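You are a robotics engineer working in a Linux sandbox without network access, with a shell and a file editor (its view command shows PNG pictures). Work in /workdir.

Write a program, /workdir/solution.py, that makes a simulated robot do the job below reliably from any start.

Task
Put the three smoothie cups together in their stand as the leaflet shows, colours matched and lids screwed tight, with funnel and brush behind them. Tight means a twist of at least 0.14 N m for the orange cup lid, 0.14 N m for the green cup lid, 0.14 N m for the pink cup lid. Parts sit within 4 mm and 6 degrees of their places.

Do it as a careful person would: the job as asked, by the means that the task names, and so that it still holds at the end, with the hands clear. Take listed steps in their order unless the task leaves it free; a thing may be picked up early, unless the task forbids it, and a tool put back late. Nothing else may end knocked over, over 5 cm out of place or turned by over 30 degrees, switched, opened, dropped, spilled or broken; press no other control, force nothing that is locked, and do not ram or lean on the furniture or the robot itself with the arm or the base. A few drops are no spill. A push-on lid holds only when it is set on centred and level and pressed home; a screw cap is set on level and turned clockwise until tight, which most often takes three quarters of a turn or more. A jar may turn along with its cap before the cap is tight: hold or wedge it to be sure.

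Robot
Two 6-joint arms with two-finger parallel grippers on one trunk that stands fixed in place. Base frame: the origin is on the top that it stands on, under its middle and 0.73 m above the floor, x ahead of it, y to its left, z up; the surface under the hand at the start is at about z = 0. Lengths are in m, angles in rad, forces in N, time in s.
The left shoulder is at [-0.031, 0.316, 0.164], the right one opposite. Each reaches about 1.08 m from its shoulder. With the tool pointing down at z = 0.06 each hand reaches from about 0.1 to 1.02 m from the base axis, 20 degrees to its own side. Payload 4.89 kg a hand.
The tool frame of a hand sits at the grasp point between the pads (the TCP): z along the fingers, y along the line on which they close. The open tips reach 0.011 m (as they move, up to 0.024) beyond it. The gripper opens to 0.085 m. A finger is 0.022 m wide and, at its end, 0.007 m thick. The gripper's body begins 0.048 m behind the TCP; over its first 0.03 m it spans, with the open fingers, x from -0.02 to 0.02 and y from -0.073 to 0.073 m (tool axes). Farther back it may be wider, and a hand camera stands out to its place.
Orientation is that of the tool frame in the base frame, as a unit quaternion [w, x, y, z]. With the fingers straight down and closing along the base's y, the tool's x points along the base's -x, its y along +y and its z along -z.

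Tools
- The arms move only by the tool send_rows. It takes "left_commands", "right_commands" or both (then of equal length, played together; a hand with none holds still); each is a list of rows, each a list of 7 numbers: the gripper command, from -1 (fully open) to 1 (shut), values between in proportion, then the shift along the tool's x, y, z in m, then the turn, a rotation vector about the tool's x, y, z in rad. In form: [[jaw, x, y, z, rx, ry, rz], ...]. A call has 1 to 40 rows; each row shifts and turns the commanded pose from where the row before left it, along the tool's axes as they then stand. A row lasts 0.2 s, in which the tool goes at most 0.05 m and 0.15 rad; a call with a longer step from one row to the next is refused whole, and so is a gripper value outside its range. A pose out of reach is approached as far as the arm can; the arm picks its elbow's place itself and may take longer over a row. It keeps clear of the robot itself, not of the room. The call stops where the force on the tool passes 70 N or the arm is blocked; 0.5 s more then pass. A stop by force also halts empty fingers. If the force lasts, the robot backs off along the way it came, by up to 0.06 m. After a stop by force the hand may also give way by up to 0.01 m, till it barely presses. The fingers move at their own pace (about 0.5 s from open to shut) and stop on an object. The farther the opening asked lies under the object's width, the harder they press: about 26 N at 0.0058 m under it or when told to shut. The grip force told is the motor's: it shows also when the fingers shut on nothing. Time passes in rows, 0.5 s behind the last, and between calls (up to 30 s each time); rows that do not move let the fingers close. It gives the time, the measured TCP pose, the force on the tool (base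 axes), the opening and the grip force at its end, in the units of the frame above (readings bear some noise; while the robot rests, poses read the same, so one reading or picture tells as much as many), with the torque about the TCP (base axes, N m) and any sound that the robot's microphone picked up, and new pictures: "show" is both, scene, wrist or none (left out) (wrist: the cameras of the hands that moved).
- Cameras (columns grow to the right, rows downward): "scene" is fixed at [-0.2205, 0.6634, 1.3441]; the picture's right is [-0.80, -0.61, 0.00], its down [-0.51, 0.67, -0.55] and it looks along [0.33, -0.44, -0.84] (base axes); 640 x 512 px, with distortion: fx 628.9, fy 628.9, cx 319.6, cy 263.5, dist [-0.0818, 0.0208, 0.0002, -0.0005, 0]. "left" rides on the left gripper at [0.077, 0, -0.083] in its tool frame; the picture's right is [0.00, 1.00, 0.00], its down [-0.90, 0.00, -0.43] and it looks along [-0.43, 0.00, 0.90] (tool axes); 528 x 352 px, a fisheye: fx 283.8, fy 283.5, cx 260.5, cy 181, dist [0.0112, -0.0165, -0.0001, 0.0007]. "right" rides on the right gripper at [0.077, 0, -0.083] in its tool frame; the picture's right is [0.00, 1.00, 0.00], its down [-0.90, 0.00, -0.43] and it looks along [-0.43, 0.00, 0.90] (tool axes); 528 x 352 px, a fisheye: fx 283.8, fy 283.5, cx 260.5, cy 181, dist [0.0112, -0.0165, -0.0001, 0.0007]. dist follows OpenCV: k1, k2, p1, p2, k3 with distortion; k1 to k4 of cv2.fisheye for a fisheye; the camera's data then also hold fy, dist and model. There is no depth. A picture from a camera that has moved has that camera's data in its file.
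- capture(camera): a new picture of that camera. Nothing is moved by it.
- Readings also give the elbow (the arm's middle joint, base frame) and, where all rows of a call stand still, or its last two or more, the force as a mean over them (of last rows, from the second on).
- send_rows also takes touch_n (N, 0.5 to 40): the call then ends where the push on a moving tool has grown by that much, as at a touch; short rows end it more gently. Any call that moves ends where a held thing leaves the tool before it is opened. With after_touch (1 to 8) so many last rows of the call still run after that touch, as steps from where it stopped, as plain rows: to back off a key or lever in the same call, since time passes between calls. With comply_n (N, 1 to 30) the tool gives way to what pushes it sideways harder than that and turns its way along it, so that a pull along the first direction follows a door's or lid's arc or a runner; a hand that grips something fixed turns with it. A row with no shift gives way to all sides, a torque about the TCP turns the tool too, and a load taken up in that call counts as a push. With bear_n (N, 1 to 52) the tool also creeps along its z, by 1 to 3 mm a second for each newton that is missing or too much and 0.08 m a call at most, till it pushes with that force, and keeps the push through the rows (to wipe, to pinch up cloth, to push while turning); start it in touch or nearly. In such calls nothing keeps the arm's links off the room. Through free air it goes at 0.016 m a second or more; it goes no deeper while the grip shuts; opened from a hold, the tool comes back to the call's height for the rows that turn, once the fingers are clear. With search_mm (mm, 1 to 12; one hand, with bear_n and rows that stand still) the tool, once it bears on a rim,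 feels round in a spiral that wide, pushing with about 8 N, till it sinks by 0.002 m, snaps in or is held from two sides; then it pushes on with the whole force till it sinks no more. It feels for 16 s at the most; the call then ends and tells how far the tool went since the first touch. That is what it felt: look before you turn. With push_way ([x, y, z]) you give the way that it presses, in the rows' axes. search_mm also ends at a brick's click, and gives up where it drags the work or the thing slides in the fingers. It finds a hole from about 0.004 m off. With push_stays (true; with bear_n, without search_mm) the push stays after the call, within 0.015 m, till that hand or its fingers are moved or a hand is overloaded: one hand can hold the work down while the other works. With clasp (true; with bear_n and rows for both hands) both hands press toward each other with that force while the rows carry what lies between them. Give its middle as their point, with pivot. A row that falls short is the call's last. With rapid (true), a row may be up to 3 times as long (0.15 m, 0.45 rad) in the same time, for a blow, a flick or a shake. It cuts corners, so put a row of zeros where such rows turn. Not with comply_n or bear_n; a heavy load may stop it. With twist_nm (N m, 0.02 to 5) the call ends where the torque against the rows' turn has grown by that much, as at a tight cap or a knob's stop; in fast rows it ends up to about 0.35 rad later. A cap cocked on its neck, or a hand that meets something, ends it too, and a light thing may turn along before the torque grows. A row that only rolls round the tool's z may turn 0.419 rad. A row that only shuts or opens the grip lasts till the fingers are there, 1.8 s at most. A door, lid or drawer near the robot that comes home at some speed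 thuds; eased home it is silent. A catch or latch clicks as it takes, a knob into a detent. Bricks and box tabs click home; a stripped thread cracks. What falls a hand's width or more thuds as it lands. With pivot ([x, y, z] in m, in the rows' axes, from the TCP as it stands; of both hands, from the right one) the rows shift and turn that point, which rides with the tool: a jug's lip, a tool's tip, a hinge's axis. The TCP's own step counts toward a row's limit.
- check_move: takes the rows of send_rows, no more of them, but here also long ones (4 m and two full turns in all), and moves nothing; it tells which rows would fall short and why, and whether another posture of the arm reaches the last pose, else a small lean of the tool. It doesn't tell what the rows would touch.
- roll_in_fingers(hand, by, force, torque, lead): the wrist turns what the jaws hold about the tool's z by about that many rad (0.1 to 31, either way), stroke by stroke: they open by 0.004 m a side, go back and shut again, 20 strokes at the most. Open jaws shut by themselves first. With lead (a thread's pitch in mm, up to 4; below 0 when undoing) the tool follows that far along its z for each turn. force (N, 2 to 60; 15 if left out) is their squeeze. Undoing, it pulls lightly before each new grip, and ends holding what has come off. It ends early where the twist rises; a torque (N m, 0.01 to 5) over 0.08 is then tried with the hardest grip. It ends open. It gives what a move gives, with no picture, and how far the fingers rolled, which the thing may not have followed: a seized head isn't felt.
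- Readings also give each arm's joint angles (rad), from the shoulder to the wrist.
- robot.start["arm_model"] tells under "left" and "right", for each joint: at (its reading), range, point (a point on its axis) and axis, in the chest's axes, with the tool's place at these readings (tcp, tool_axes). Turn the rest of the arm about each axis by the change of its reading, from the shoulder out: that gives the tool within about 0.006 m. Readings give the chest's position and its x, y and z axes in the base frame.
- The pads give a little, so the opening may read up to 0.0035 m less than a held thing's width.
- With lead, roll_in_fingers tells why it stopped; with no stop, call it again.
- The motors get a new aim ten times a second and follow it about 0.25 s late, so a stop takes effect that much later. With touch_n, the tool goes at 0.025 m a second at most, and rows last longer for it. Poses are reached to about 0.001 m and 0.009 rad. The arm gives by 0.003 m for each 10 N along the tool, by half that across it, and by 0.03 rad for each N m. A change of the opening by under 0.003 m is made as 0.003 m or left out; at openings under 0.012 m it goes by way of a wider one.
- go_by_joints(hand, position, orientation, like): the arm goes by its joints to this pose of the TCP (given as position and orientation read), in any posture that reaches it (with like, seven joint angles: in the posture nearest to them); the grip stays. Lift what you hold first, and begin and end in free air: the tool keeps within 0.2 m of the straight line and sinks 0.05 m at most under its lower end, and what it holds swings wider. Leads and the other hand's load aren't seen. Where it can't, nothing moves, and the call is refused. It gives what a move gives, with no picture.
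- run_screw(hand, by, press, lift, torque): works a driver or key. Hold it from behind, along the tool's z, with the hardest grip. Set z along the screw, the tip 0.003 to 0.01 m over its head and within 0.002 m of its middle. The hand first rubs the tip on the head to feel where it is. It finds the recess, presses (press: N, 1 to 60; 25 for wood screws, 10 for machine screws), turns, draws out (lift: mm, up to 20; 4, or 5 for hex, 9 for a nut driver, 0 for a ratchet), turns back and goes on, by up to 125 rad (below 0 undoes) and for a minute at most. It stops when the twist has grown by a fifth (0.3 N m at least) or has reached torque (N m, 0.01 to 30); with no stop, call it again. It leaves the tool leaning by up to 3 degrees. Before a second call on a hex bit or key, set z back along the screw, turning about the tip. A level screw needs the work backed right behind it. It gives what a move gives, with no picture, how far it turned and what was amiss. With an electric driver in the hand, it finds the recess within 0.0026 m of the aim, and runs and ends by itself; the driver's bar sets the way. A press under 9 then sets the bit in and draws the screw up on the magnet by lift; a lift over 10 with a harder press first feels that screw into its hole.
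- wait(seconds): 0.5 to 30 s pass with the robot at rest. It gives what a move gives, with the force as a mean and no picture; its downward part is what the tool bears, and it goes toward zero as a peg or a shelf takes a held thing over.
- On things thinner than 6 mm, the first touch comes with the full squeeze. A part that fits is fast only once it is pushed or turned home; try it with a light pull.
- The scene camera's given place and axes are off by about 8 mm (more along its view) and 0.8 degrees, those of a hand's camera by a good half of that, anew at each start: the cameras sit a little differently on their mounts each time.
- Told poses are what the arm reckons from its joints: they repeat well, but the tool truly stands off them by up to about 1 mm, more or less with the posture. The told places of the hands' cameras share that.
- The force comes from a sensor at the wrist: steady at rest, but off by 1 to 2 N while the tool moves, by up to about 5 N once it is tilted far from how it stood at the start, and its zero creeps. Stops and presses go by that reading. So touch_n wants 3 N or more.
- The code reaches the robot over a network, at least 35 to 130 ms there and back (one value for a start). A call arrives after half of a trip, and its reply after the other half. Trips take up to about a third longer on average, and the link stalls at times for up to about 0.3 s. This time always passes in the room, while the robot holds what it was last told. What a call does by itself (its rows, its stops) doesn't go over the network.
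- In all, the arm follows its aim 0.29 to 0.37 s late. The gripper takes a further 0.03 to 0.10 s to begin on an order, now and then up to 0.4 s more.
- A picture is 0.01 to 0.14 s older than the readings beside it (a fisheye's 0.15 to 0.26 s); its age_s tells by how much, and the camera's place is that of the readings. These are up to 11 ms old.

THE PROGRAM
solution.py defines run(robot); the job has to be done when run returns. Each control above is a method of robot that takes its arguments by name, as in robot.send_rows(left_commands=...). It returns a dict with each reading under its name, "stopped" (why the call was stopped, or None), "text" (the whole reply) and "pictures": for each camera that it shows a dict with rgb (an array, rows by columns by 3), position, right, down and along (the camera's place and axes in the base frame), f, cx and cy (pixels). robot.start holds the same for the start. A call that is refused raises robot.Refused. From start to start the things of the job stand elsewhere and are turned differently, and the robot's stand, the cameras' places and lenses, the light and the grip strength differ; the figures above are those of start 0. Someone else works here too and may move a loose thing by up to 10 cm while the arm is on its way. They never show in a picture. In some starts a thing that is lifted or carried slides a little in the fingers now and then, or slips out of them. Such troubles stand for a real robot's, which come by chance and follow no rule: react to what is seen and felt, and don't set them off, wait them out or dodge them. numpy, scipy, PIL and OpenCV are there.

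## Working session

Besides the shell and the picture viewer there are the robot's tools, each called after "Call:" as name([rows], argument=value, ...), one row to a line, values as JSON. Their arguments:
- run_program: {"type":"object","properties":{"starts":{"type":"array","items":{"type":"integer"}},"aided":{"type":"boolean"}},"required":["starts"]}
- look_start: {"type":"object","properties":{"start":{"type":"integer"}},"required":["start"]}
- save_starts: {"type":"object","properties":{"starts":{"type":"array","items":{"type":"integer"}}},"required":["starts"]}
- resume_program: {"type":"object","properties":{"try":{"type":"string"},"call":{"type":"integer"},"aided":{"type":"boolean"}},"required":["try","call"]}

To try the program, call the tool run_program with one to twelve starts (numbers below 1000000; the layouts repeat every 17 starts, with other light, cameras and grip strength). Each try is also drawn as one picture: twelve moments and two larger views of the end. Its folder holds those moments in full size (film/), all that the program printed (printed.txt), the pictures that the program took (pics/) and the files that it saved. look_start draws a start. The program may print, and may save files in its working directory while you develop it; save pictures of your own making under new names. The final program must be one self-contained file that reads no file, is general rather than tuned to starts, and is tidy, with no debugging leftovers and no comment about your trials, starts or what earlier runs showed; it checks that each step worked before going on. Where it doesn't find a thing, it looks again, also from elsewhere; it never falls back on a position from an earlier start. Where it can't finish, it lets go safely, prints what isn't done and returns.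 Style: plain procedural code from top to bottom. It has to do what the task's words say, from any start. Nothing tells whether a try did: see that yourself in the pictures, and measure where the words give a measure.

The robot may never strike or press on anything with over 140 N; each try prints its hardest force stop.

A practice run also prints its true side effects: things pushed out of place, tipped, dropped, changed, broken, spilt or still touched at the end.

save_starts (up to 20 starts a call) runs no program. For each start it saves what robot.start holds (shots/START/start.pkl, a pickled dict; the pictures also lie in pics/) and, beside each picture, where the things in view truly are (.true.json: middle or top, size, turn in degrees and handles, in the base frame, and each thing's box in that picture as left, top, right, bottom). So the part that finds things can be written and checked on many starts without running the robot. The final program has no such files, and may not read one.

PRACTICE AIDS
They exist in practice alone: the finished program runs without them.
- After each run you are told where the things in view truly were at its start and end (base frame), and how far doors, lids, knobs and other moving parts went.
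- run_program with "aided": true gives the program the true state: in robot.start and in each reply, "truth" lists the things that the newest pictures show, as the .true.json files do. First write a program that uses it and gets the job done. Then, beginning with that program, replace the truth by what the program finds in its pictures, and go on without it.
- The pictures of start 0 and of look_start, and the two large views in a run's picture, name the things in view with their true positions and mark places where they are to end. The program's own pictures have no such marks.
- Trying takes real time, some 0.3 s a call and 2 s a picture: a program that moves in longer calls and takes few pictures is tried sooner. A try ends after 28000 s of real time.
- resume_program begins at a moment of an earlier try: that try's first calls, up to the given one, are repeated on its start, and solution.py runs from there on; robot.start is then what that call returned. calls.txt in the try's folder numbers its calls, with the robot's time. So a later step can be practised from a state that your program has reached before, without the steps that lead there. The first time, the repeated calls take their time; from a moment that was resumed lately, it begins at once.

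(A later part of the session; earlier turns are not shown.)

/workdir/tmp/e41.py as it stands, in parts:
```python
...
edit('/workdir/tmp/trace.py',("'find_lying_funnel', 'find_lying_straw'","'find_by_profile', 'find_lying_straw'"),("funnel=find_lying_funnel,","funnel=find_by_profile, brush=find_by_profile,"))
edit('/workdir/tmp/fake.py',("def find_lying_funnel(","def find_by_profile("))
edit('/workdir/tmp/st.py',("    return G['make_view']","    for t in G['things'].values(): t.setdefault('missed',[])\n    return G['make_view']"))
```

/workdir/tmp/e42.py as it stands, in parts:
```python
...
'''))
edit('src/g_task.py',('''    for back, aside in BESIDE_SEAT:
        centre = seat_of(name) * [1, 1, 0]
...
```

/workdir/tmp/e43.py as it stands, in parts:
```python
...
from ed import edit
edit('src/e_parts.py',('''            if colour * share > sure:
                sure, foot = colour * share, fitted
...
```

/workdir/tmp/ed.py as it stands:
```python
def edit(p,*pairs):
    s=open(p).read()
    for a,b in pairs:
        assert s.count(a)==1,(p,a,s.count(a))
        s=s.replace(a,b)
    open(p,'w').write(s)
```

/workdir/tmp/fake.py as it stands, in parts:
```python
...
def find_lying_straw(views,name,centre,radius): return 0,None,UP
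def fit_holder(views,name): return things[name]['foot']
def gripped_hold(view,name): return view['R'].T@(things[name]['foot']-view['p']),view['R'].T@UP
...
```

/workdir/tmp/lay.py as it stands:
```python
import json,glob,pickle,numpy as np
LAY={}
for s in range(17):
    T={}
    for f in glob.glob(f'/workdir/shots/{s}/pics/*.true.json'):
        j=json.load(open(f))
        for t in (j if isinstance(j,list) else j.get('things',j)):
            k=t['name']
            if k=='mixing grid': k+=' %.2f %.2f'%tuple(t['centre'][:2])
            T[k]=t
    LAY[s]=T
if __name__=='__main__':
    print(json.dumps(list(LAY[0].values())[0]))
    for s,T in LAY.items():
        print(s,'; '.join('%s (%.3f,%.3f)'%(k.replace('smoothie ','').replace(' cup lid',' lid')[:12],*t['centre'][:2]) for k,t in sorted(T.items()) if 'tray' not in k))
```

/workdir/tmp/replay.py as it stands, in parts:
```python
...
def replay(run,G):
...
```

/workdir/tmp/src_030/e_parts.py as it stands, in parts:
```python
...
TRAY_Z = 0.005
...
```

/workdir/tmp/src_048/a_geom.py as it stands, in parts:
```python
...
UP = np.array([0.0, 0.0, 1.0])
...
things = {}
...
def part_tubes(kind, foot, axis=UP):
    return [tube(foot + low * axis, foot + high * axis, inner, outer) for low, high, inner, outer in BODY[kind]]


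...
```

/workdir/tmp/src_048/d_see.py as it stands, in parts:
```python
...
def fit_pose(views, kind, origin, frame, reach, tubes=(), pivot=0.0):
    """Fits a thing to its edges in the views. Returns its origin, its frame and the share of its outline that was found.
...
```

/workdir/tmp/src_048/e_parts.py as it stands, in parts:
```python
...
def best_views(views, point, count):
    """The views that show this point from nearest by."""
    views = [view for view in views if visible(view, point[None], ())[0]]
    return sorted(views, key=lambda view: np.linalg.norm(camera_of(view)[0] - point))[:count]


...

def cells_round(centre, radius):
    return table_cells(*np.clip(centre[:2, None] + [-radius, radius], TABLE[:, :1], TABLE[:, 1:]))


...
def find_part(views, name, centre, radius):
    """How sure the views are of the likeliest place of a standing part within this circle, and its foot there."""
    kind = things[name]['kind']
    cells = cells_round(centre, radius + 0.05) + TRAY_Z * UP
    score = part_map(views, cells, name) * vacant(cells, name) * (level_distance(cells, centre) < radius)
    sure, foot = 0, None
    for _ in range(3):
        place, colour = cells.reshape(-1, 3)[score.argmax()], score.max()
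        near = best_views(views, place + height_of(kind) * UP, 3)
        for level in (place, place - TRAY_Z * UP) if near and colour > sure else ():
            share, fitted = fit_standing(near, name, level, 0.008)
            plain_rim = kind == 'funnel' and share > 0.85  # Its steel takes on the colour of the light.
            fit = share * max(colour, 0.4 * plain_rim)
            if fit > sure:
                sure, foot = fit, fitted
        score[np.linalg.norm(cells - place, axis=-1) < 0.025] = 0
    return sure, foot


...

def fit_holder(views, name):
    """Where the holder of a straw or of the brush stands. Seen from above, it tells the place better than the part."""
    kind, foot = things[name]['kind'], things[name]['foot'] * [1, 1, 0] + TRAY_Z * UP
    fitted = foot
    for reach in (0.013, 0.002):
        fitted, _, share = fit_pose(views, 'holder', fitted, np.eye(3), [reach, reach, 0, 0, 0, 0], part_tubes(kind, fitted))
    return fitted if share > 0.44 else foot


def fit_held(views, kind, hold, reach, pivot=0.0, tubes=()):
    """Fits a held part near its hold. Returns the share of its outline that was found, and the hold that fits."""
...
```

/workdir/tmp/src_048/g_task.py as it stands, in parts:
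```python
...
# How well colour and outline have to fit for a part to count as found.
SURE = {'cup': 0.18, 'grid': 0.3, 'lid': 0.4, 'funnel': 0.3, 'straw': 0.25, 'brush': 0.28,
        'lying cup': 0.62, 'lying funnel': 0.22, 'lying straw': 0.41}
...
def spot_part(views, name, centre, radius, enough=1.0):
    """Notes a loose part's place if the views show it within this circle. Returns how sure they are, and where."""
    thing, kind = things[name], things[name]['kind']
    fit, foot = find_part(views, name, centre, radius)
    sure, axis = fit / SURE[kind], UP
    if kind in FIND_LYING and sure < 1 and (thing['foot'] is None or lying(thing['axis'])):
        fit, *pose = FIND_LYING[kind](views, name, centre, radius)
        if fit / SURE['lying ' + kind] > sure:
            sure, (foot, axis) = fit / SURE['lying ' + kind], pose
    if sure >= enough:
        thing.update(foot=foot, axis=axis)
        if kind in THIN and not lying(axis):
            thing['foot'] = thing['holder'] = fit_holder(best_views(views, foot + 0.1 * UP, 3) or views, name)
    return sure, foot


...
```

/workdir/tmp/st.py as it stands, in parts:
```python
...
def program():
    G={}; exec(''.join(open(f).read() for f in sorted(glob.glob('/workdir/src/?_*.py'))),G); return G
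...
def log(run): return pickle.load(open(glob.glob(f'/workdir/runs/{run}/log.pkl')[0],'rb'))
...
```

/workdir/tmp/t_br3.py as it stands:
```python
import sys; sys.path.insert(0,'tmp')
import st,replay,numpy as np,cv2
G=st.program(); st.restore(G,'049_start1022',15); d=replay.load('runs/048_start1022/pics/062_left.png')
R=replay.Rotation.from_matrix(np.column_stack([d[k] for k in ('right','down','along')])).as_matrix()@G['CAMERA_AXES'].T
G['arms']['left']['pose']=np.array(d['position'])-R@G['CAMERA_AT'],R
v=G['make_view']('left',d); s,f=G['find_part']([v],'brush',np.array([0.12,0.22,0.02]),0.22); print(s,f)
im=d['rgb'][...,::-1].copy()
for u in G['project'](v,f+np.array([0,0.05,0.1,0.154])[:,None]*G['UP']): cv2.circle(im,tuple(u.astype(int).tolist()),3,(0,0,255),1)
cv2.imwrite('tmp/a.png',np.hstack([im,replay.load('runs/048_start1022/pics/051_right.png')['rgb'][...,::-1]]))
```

```bash
cd /workdir && cat > tmp/e50.py <<'EOF'
import sys; sys.path.insert(0,'tmp')
from ed import edit
edit('src/e_parts.py',
('''def fit_holder(views, name):
    """Where the holder of a straw or of the brush stands. Seen from above, it tells the place better than the part."""
    kind, foot = things[name]['kind'], things[name]['foot'] * [1, 1, 0] + TRAY_Z * UP
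    fitted = foot
    for reach in (0.013, 0.002):
        fitted, _, share = fit_pose(views, 'holder', fitted, np.eye(3), [reach, reach, 0, 0, 0, 0], part_tubes(kind, fitted))
    return fitted if share > 0.44 else foot


''',''),
('''def cells_round(centre, radius):''','''def fit_holder(views, kind, foot):
    """The same for the holder of a straw or of the brush. Seen from above, it tells the place better than the part."""
    foot = fitted = foot * [1, 1, 0] + TRAY_Z * UP
    for reach in (0.013, 0.002):
        fitted, _, share = fit_pose(views, 'holder', fitted, np.eye(3), [reach, reach, 0, 0, 0, 0], part_tubes(kind, fitted))
    return share, fitted if share > 0.44 else foot


def cells_round(centre, radius):'''),
('''            fit = share * max(colour, 0.4 * plain_rim)
''','''            fit = share * max(colour, 0.4 * plain_rim)
            if kind == 'brush' and fit > sure:  # Much else is white, but doesn't stand in a holder.
                fit *= fit_holder(near, kind, fitted)[0]
'''))
edit('src/g_task.py',
("'brush': 0.28,","'brush': 0.22,"),
("fit_holder(best_views(views, foot + 0.1 * UP, 3) or views, name)","fit_holder(best_views(views, foot + 0.1 * UP, 3) or views, kind, foot)[1]"))
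edit('tmp/fake.py',("def fit_holder(views,name): return things[name]['foot']","def fit_holder(views,kind,foot): return 0.9,foot"))
EOF
python3 tmp/e50.py && diff -r tmp/src_048 src; awk 'length>125' src/*.py
export OMP_NUM_THREADS=1; timeout 200 python3 tmp/t_br3.py; timeout 300 python3 tmp/replay.py 048_start1022
```

```text
diff -r tmp/src_048/e_parts.py src/e_parts.py
60a61,68
> def fit_holder(views, kind, foot):
>     """The same for the holder of a straw or of the brush. Seen from above, it tells the place better than the part."""
>     foot = fitted = foot * [1, 1, 0] + TRAY_Z * UP
>     for reach in (0.013, 0.002):
>         fitted, _, share = fit_pose(views, 'holder', fitted, np.eye(3), [reach, reach, 0, 0, 0, 0], part_tubes(kind, fitted))
>     return share, fitted if share > 0.44 else foot
> 
> 
81a90,91
>             if kind == 'brush' and fit > sure:  # Much else is white, but doesn't stand in a holder.
>                 fit *= fit_holder(near, kind, fitted)[0]
180,188d189
< 
< 
< def fit_holder(views, name):
<     """Where the holder of a straw or of the brush stands. Seen from above, it tells the place better than the part."""
<     kind, foot = things[name]['kind'], things[name]['foot'] * [1, 1, 0] + TRAY_Z * UP
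<     fitted = foot
<     for reach in (0.013, 0.002):
<         fitted, _, share = fit_pose(views, 'holder', fitted, np.eye(3), [reach, reach, 0, 0, 0, 0], part_tubes(kind, fitted))
<     return fitted if share > 0.44 else foot
diff -r tmp/src_048/g_task.py src/g_task.py
6c6
< SURE = {'cup': 0.18, 'grid': 0.3, 'lid': 0.4, 'funnel': 0.3, 'straw': 0.25, 'brush': 0.28,
---
> SURE = {'cup': 0.18, 'grid': 0.3, 'lid': 0.4, 'funnel': 0.3, 'straw': 0.25, 'brush': 0.22,
26c26
<             thing['foot'] = thing['holder'] = fit_holder(best_views(views, foot + 0.1 * UP, 3) or views, name)
---
>             thing['foot'] = thing['holder'] = fit_holder(best_views(views, foot + 0.1 * UP, 3) or views, kind, foot)[1]
0.08059614553686693 [0.03361319 0.07523942 0.        ]
12 views: brush 0.243 [ 0.221 -0.442  0.005]
diverged at runs/048_start1022/pics/051_right.png
diverged at runs/048_start1022/pics/054_left.png
diverged at runs/048_start1022/pics/058_right.png
diverged at runs/048_start1022/pics/062_left.png
['orange', 'green', 'pink'] [ 0.21874039 -0.44335417  0.005     ]
```

```bash
cd /workdir && export OMP_NUM_THREADS=1; timeout 400 python3 tmp/fake.py 0 5; ls runs | tail -30
```

```text
0 13s survey views 12 OK t 554 calls 367 views 89  
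5 14s survey views 12 OK t 562 calls 367 views 89  
046_start157
046_start158
046_start159
046_start160
046_start161
047_start155
047_start162
047_start163
047_start164
047_start165
047_start166
047_start167
047_start168
047_start169
047_start170
047_start171
047_start173
048_start1012
048_start1013
048_start1014
048_start1015
048_start1016
048_start1017
048_start1018
048_start1019
048_start1020
048_start1021
048_start1022
048_start1023
049_start1022
```

```bash
cd /workdir && export OMP_NUM_THREADS=1; cat > tmp/t_br6.py <<'EOF'
import sys,glob,os,io,contextlib; sys.path.insert(0,'tmp')
import st,replay,numpy as np
runs=[os.path.basename(p) for p in sorted(glob.glob('runs/048_*')+glob.glob('runs/041_*'))][int(sys.argv[1])::2]
for run in runs:
    G=st.program(); fp=G['find_part']; out=[]
    def spy(v,name,*a):
        r=fp(v,name,*a)
        if name=='brush': out.append((len(v),round(float(r[0]),3)))
        return r
    G['find_part']=spy
    buf=io.StringIO()
    try:
        with contextlib.redirect_stdout(buf): c=replay.replay(run,G)
        print(run,out,G['things']['brush']['foot'].round(3),'diverged' if 'diverged' in buf.getvalue() else '',flush=True)
    except Exception as e: print(run,out,'ERR',repr(e)[:80],flush=True)
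EOF
(timeout 560 python3 tmp/t_br6.py 0 > tmp/o0.txt 2>&1 &) ; timeout 560 python3 tmp/t_br6.py 1 > tmp/o1.txt 2>&1; sleep 5; cat tmp/o0.txt tmp/o1.txt | sort
python3 - <<'EOF'
import sys; sys.path.insert(0,'/workdir/tmp')
from lay import LAY
for n in range(1000,1024):
    L=LAY[n%17]; print(n,[[round(x,3) for x in t['centre'][:2]] for t in L.values() if 'brush' in t['name']],end='; ')
EOF
```

```text
041_start1000 [(12, 0.368)] [ 0.234 -0.248  0.005] 
041_start1001 [(12, 0.375)] [ 0.22  -0.236  0.005] 
041_start1003 [(12, 0.227)] [ 0.203 -0.339  0.005] 
041_start1005 [(12, 0.368)] [ 0.218 -0.443  0.005] 
041_start1007 [(12, 0.403)] [ 0.217 -0.221  0.005] diverged
041_start1009 [(12, 0.482)] [ 0.214 -0.258  0.005] 
041_start1011 [(12, 0.579)] [ 0.215 -0.347  0.005] 
048_start1013 [(12, 0.39)] [ 0.2   -0.333  0.005] diverged
048_start1015 [(12, 0.325)] [ 0.225 -0.267  0.005] diverged
048_start1017 [(12, 0.445)] ERR ValueError('arange: cannot compute length')
048_start1019 [(12, 0.282)] [ 0.173 -0.325  0.005] 
048_start1021 [(12, 0.38)] [ 0.187 -0.327  0.005] diverged
048_start1023 [(12, 0.43)] [ 0.231 -0.45   0.005] 
1000 [[0.235, -0.249]]; 1001 [[0.221, -0.237]]; 1002 [[0.174, -0.325]]; 1003 [[0.204, -0.34]]; 1004 [[0.186, -0.327]]; 1005 [[0.219, -0.443]]; 1006 [[0.231, -0.449]]; 1007 [[0.218, -0.222]]; 1008 [[0.184, -0.352]]; 1009 [[0.214, -0.258]]; 1010 [[0.207, -0.243]]; 1011 [[0.214, -0.347]]; 1012 [[0.186, -0.306]]; 1013 [[0.2, -0.333]]; 1014 [[0.206, -0.224]]; 1015 [[0.226, -0.267]]; 1016 [[0.211, -0.348]]; 1017 [[0.235, -0.249]]; 1018 [[0.221, -0.237]]; 1019 [[0.174, -0.325]]; 1020 [[0.204, -0.34]]; 1021 [[0.186, -0.327]]; 1022 [[0.219, -0.443]]; 1023 [[0.231, -0.449]]; 
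```

```bash
cd /workdir && export OMP_NUM_THREADS=1; cat tmp/o0.txt; echo ---; cat tmp/o1.txt | wc -l; pgrep -fa t_br6; timeout 400 python3 tmp/replay.py 048_start1017 2>&1 | tail -30; cat runs/048_start1017/printed.txt; head -80 runs/048_start1017/calls.txt | cut -c1-150
```

```text
041_start1000 [(12, 0.368)] [ 0.234 -0.248  0.005] 
041_start1002 [(12, 0.331)] ERR ValueError('arange: cannot compute length')
---
12
17511 timeout 560 python3 tmp/t_br6.py 0
12 views: brush 0.445 [ 0.234 -0.248  0.   ]
diverged at runs/048_start1017/pics/053_left.png
Traceback (most recent call last):
  File "/workdir/tmp/replay.py", line 36, in <module>
    G['find_part']=spy; print(replay(sys.argv[1],G),G['things']['brush']['foot'])
                              ~~~~~~^^^^^^^^^^^^^^^
  File "/workdir/tmp/replay.py", line 29, in replay
    robot=Robot(); G['prepare'](robot); return G['survey'](robot)
                                               ~~~~~~~~~~~^^^^^^^
  File "<string>", line 1282, in survey
  File "<string>", line 1255, in look_for
  File "<string>", line 1198, in look_at
  File "<string>", line 1177, in look_from
  File "<string>", line 1162, in travel
  File "<string>", line 363, in parking_route
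  File "<string>", line 348, in route_to_any
  File "<string>", line 310, in find_route
  File "<string>", line 295, in detours
ValueError: arange: cannot compute length
All parts are in place and the lids are tight.
1 2.5 s send_rows
2 3.5 s send_rows
3 3.6 s capture
4 7.1 s send_rows
5 8.2 s send_rows
6 8.2 s capture
7 13.9 s send_rows
8 15.0 s send_rows
9 15.0 s capture
10 17.5 s send_rows
11 18.6 s send_rows
12 18.7 s capture
13 22.2 s send_rows
14 23.2 s send_rows
15 23.3 s capture
16 29.0 s send_rows
17 30.0 s send_rows
18 30.1 s capture
19 35.6 s send_rows
20 39.5 s send_rows
21 40.6 s send_rows
22 40.6 s capture
23 44.6 s send_rows
24 45.6 s send_rows
25 45.7 s capture
26 51.2 s send_rows
27 52.2 s send_rows
28 52.3 s capture
29 57.3 s send_rows
30 61.8 s send_rows
31 62.8 s send_rows
32 62.9 s capture
33 67.2 s send_rows
34 68.3 s send_rows
35 68.3 s capture
36 72.2 s send_rows
37 73.3 s send_rows
38 73.4 s capture
39 95.8 s send_rows
40 96.9 s send_rows
41 96.9 s capture
42 103.0 s send_rows
43 104.0 s send_rows
44 104.1 s capture
45 108.8 s send_rows
46 109.9 s send_rows
47 110.0 s capture
48 113.1 s send_rows
49 114.1 s send_rows
50 114.2 s capture
51 123.4 s send_rows
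52 124.5 s send_rows
53 124.5 s capture
54 125.5 s send_rows
55 128.2 s send_rows
56 129.6 s send_rows
57 129.7 s capture
58 130.8 s send_rows
59 133.6 s send_rows
60 134.6 s send_rows
61 134.7 s capture
62 136.7 s send_rows
63 137.7 s send_rows
64 137.8 s capture
65 139.5 s send_rows
66 142.0 s send_rows
67 143.3 s send_rows
68 144.4 s send_rows
69 145.5 s send_rows
70 145.5 s capture
71 149.9 s send_rows
72 153.6 s send_rows
73 154.6 s send_rows
74 154.7 s capture
75 156.1 s send_rows
76 162.0 s send_rows
77 163.3 s send_rows
78 163.3 s capture
79 164.6 s send_rows
80 169.2 s send_rows
```

```bash
cd /workdir; pkill -f t_br6; cat tmp/o0.txt; sed -n 1,130p src/b_plan.py
```

```text
041_start1000 [(12, 0.368)] [ 0.234 -0.248  0.005] 
041_start1002 [(12, 0.331)] ERR ValueError('arange: cannot compute length')
041_start1004 [(12, 0.41)] [ 0.185 -0.327  0.005] 
041_start1006 [(12, 0.322)] [ 0.23  -0.451  0.005] 
041_start1008 [(12, 0.399)] [ 0.184 -0.351  0.005] 
041_start1010 [(12, 0.424)] [ 0.206 -0.243  0.005] 


# ---------------------------------------------------------------- planning

TRAVEL_MARGIN, WORK_MARGIN, CRUISE_Z = 0.014, 0.001, 0.25
YAWS = np.arange(24) * np.pi / 12
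# How far the fingers may lean from a part's axis, when it stands and when it lies.
PITCHES = (0, 0.15, -0.15, 0.3, -0.3, 0.45, -0.45, 0.6, -0.6, 0.75, -0.75)
LYING_PITCHES = (0.75, -0.75, 1.0, -1.0, 1.25, -1.25, 1.5, -1.5)


def joint_path(hand, stops):
    """Joint angles from stop to stop, close enough together to be one row apart."""
    path = [stops[0][None]]
    for a, b in zip(stops, stops[1:]):
        p, R, _ = arm_frames(hand, np.linspace(a, b, 21))
        shift = np.linalg.norm(np.diff(p, axis=0), axis=1).max()
        turn = Rotation.from_matrix(np.swapaxes(R[:-1], 1, 2) @ R[1:]).magnitude().max()
        rows = int(20 * max(shift / 0.036, turn / 0.12, np.abs(b - a).max() / 20 / 0.16)) + 1
        path.append(np.linspace(a, b, rows + 1)[1:])
    return np.vstack(path)


def detours(hand, start, goal):
    """Lists of stops to try between two postures: at various heights (a long way goes high), then scattered ones."""
    (p0, p1), (R0, R1), _ = arm_frames(hand, np.array([start, goal]))
    far = np.linalg.norm((p1 - p0)[:2]) > 0.12
    for z in sorted([0, *np.arange(min(p0[2], p1[2]) + 0.04, 0.47, 0.03)], key=lambda z: far and z < CRUISE_Z):
        yield [solve_joints(hand, np.array([p[0], p[1], z]), R) for p, R in ((p0, R0), (p1, R1)) if p[2] < z]
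    scatter = np.random.default_rng(0)
    for _ in range(80):
        yield [solve_joints(hand, p + scatter.uniform([-0.1, -0.15, 0], [0.2, 0.15, max(0.42 - p[2], 0.02)]), R)
               for p, R in ((p0, R0), (p1, R1))]


def find_route(hand, start, goal, gap, tubes, load=None, other_arm=None):
    """A clear joint path, or None. Close to its ends it may be as tight as they are."""

    def room(q):
        return spare_room(hand, q, gap, tubes, TRAVEL_MARGIN, load, other_arm)

    at_start, at_goal = np.minimum(room(np.array([start, goal])), 0) - 0.001
    for stops in detours(hand, start, goal):
        if not np.isfinite(stops).all():
            continue
        path = joint_path(hand, [start, *stops, goal])
        fine = np.linspace(path[:-1], path[1:], 3, endpoint=False, axis=1).reshape(-1, 6)
        p = arm_frames(hand, fine)[0]
        allowed = np.minimum(at_start * (np.linalg.norm(p - p[0], axis=1) < 0.08),
                             at_goal * (np.linalg.norm(p - p[-1], axis=1) < 0.08))
        if np.all(room(fine) >= allowed - 0.001):
            return path
    return None


def pan_range(hand, tubes, pan):
    """How far the shoulder can swing either way from this pan before its housing meets something."""
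    pans = np.arange(-2.9, 2.9, 0.02)
    housing = arms[hand]['base'] + 0.138 * SIDE[hand] * np.cross(UP, heading(SIDE[hand] * pans))
    blocked = pans[(tube_distance(housing, tubes) < 0.088) & (np.abs(pans - pan) > 0.1)]
    return blocked[blocked < pan].max(initial=-np.pi), blocked[blocked > pan].min(initial=np.pi)


def rest_postures(hand, tubes):
    """Raised postures that the arm can take; first those with a short swing to its own side and little leaning back."""
    now = joints_now(hand)
    postures = np.array([[pan, lift, elbow, lift + elbow, np.pi / 2, np.clip(now[5], -2.8, 2.8)]
                         for pan in np.arange(-1.8, 0.7, 0.15)
                         for lift, elbow in ((-0.1, 1.65), (-0.45, 1.95), (-0.8, 2.05), (-0.8, 1.6), (-0.5, 1.0))])
    low, high = pan_range(hand, tubes, now[0])
    postures = postures[(postures[:, 0] > low) & (postures[:, 0] < high)]
    postures = postures[spare_room(hand, postures, arms[hand]['gap'], tubes, TRAVEL_MARGIN) > 0]
    pan, flex = postures[:, 0], postures[:, 3]
    return postures[np.argsort(np.abs(pan - now[0]) + 2 * np.maximum(pan + 0.1, 0) - flex)]


def route_to_any(hand, postures, tubes):
    """A path round the other arm to one of these postures, trying one of each shape on either side; or None."""
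    shapes = np.column_stack([postures[:, 1:3], postures[:, 0] > joints_now(hand)[0]])
    for posture in postures[np.sort(np.unique(shapes, axis=0, return_index=True)[1])]:
        path = find_route(hand, joints_now(hand), posture, arms[hand]['gap'], tubes, None, other_arm_balls(hand))
        if path is not None:
            return path
    return None


def parking_route(hand, busy_joints, tubes):
    """The path that takes this arm out of the way of the other one's postures; None if there is none."""
    centres, radii = arm_balls(OTHER[hand], busy_joints, OPEN)
    swept = centres.reshape(-1, 3), np.tile(radii, len(busy_joints))
    now, gap = joints_now(hand), arms[hand]['gap']
    for margin in (2 * ARM_MARGIN, ARM_MARGIN):
        if ball_distance(*arm_balls(hand, now, gap), *swept) > margin:
            return now[None]
        postures = rest_postures(hand, tubes)
        path = route_to_any(hand, postures[ball_distance(*arm_balls(hand, postures, gap), *swept) > margin], tubes)
        if path is not None:
            return path
    return None


def lying(axis):
    return axis[2] < 0.5


def lies_flat(name):
    return things[name]['kind'] in THIN and lying(things[name]['axis'])


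def nominal_hold(name, pitch):
    """Where a part's foot and axis lie in the tool frame when it is gripped with this pitch.

    A thin part that lies flat is taken with the very corners of the fingertips.
    """
    width, lowest = GRIP[things[name]['kind']]
    axis = np.array([-np.sin(pitch), 0, -np.cos(pitch)])
    pads, corner = (finger_reach(width) - 0.011) * UP, 0.011 * (np.cos(pitch) + abs(np.sin(pitch)))
    if lies_flat(name):
        pads = pads + (corner - width / 2 + 0.001) * unit(UP - axis[2] * axis)
    return pads - (lowest + corner) * axis, axis


def tool_poses(hold, foot, axis, yaws):
    """Tool poses, one for each yaw about the part's axis, that bring the held part to this foot and axis."""
    held_foot, held_axis = hold
    pitch = np.arctan2(-held_axis[0], -held_axis[2])
    R = upright_frame(axis) @ tool_down(yaws, pitch + 0 * yaws)
    return foot - R @ held_foot, R
```

```bash
cd /workdir && cat src/f_move.py; grep -n "def solve_joints" -A42 src/a_geom.py; grep -n "def joints_now" -A8 src/*.py
```

```text
# ---------------------------------------------------------------- moving

def take_readings(reply):
    for hand in HANDS:
        w, x, y, z = reply[hand + '_orientation']
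        arms[hand].update(pose=(np.array(reply[hand + '_position']), Rotation.from_quat([x, y, z, w]).as_matrix()),
                          opening=reply[hand + '_finger_gap'], force=np.array(reply[hand + '_force']))


def send(robot, hand, poses, **options):
    """Leads the tool through these poses, one row each. Returns whether it got to the last one."""
    arm = arms[hand]
    for first in range(0, len(poses), 40):
        chunk = [arm['aim'], *poses[first:first + 40]]
        rows = [[1 - 2 * arm['gap'] / OPEN, *(R0.T @ (p1 - p0)), *Rotation.from_matrix(R0.T @ R1).as_rotvec()]
                for (p0, R0), (p1, R1) in zip(chunk, chunk[1:])]
        reply = robot.send_rows(**{hand + '_commands': np.array(rows).tolist()}, **options)
        take_readings(reply)
        (p, R), (goal_p, goal_R) = arm['pose'], chunk[-1]
        miss = max(np.linalg.norm(p - goal_p), 0.35 * Rotation.from_matrix(R.T @ goal_R).magnitude())
        arm['stopped'] = bool(reply['stopped'])
        arm['aim'] = arm['pose'] if arm['stopped'] or miss > 0.004 else chunk[-1]
        if arm['stopped'] or miss > 0.01:
            return False
    return True


def move_straight(robot, hand, p, R=None, step=0.025, **options):
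    p0, R0 = arms[hand]['aim']
    turn = Rotation.from_matrix(R0.T @ (R0 if R is None else R)).as_rotvec()
    rows = int(max(np.linalg.norm(p - p0) / step, np.linalg.norm(turn) / 0.12)) + 1
    poses = [(p0 + t * (p - p0), R0 @ Rotation.from_rotvec(t * turn).as_matrix()) for t in np.arange(1, rows + 1) / rows]
    return send(robot, hand, poses, **options)


def move_by(robot, hand, shift, **options):
    return move_straight(robot, hand, arms[hand]['aim'][0] + shift, **options)


def follow(robot, hand, path):
    p, R, _ = arm_frames(hand, path[1:])
    return send(robot, hand, list(zip(p, R)))


def set_gap(robot, hand, gap):
    arms[hand]['gap'] = gap
    send(robot, hand, [arms[hand]['aim']] * 2)


def look(robot, hand, gap=None):
    """Sets the fingers, lets the hand come to rest and returns the view of its camera."""
    set_gap(robot, hand, arms[hand]['gap'] if gap is None else gap)
    view = make_view(hand, robot.capture(camera=hand)['pictures'][hand])
    arms[hand]['aim'] = view['p'], view['R']
    return view


def travel(robot, hand, goal):
    """Takes the hand to these joint angles. Returns whether it got there.

    A load goes round the other arm where it can; otherwise that arm makes way first.
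    """
    arm, tubes = arms[hand], obstacles()
    if not np.isfinite(goal).all():
        return False
    gap, load = arm['gap'], None
    if arm['load']:
        gap, load = arm['opening'], load_balls(arm['load'][0], *arm['load'][1])
        if ball_distance(*arm_balls(hand, goal, gap, load), *other_arm_balls(hand)) > ARM_MARGIN:
            path = find_route(hand, joints_now(hand), goal, gap, tubes, load, other_arm_balls(hand))
            if path is not None:
                return follow(robot, hand, path)
    path = find_route(hand, joints_now(hand), goal, gap, tubes, load)
    aside = None if path is None else parking_route(OTHER[hand], np.vstack([path[::2], goal]), tubes)
    return aside is not None and follow(robot, OTHER[hand], aside) and follow(robot, hand, path)


def withdraw(robot):
    """Raises both empty hands and takes them back to their own sides."""
    for hand in (*HANDS, HANDS[0]):
        path = route_to_any(hand, rest_postures(hand, obstacles()), obstacles())
        if path is not None:
            follow(robot, hand, path)


def look_from(robot, hand, p, R):
    """The view with the empty hand at this pose, in a list; an empty list if it can't go there."""
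    goal = solve_joints(hand, p, R)
    if spare_room(hand, goal[None], OPEN, obstacles(), TRAVEL_MARGIN)[0] > 0 and travel(robot, hand, goal):
        return [look(robot, hand, OPEN)]
    return []


def look_at(robot, point, distance, hands=HANDS, yaw=None):
    """A view of this point from above, near this yaw if one is given, in a list; an empty list if there is none."""
    options, tubes = [], obstacles()
    for hand in hands:
        low, high = pan_range(hand, tubes, joints_now(hand)[0])
        for pitch in (-0.45, -0.2, 0.05, -0.7):
            for more in (0, 0.05, 0.1):
                R = tool_down(YAWS, pitch + 0 * YAWS)
                p = point - R @ (CAMERA_AT + (distance + more) * CAMERA_AXES[:, 2])
                q = solve_joints(hand, p, R)
                cost = 0.1 * np.abs(q - joints_now(hand)).sum(1) + 5 * more + np.linalg.norm(point - arms[hand]['base'])
                cost += abs(pitch + 0.3) + (0 if yaw is None else 2 - 2 * np.cos(YAWS - yaw))
                clear = (spare_room(hand, q, OPEN, tubes, TRAVEL_MARGIN) > 0) & (q[:, 0] > low) & (q[:, 0] < high)
                options += [(cost[i], hand, p[i], R[i]) for i in np.flatnonzero(clear)]
    around = point + 0.03 * heading(YAWS[::4])
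    for _, hand, p, R in sorted(options, key=lambda option: option[0])[:25]:
        if visible(view_from(hand, p, R), around, ()).all() and (views := look_from(robot, hand, p, R)):
            return views
    return []
90:def solve_joints(hand, p, R):
91-    """Joint angles for tool poses; NaN where a pose is out of reach."""
92-    side, z = SIDE[hand], R[..., 2]
93-    wrist = p - HAND_LENGTH * z - arms[hand]['base']
94-    with np.errstate(invalid='ignore', divide='ignore'):
95-        pan = np.arctan2(wrist[..., 1], wrist[..., 0])
96-        pan = pan - side * np.arcsin(WRIST_SIDE / np.hypot(wrist[..., 0], wrist[..., 1]))
97-        ahead = heading(pan)
98-        inward = side * np.cross(UP, ahead)
99-        link = unit(side * np.cross(z, inward))
100-        end = wrist - WRIST_LINK * link
101-        out, up = np.sum(end * ahead, -1), end[..., 2]
102-        elbow = np.arccos((out ** 2 + up ** 2 - UPPER_ARM ** 2 - FOREARM ** 2) / (2 * UPPER_ARM * FOREARM))
103-        lift = np.arctan2(out, up) - np.arctan2(FOREARM * np.sin(elbow), UPPER_ARM + FOREARM * np.cos(elbow))
104-        droop = np.arctan2(-link[..., 2], np.sum(link * ahead, -1))
105-        roll = np.arctan2(np.sum(np.cross(-link, R[..., 0]) * z, -1), -np.sum(link * R[..., 0], -1))
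106-        return np.stack([side * pan, lift, elbow, lift + elbow - droop,
107-                         np.arccos(np.sum(z * inward, -1)), side * roll], -1)
108-
109-
110-def arm_frames(hand, q):
111-    """Tool pose, and the points and directions along the arm, for joint angles q."""
112-    side = SIDE[hand]
113-    ahead = heading(side * q[..., 0])
114-    inward = side * np.cross(UP, ahead)
115-    lift, bend, flex, swing, roll = (q[..., i, None] for i in range(1, 6))
116-    elbow = arms[hand]['base'] + UPPER_ARM * (np.sin(lift) * ahead + np.cos(lift) * UP)
117-    end = elbow + FOREARM * (np.sin(lift + bend) * ahead + np.cos(lift + bend) * UP)
118-    droop = lift + bend - flex
119-    link = np.cos(droop) * ahead - np.sin(droop) * UP
120-    z = np.cos(swing) * inward - np.sin(swing) * (np.sin(droop) * ahead + np.cos(droop) * UP)
121-    x = -np.cos(roll) * link - side * np.sin(roll) * np.cross(z, link)
122-    p = end + WRIST_SIDE * inward + WRIST_LINK * link + HAND_LENGTH * z
123-    return p, np.stack([x, np.cross(z, x), z], -1), (inward, elbow, end, link)
124-
125-
126-def joints_now(hand):
127-    return solve_joints(hand, *arms[hand]['aim'])
128-
129-
130-def finger_reach(gap):
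131-    """How far the fingertips stand out beyond the TCP."""
132-    return np.sqrt(0.0572 ** 2 - (gap / 2 - 0.005) ** 2) - 0.0322
src/a_geom.py:126:def joints_now(hand):
src/a_geom.py-127-    return solve_joints(hand, *arms[hand]['aim'])
src/a_geom.py-128-
src/a_geom.py-129-
src/a_geom.py-130-def finger_reach(gap):
src/a_geom.py-131-    """How far the fingertips stand out beyond the TCP."""
src/a_geom.py-132-    return np.sqrt(0.0572 ** 2 - (gap / 2 - 0.005) ** 2) - 0.0322
src/a_geom.py-133-
src/a_geom.py-134-
```

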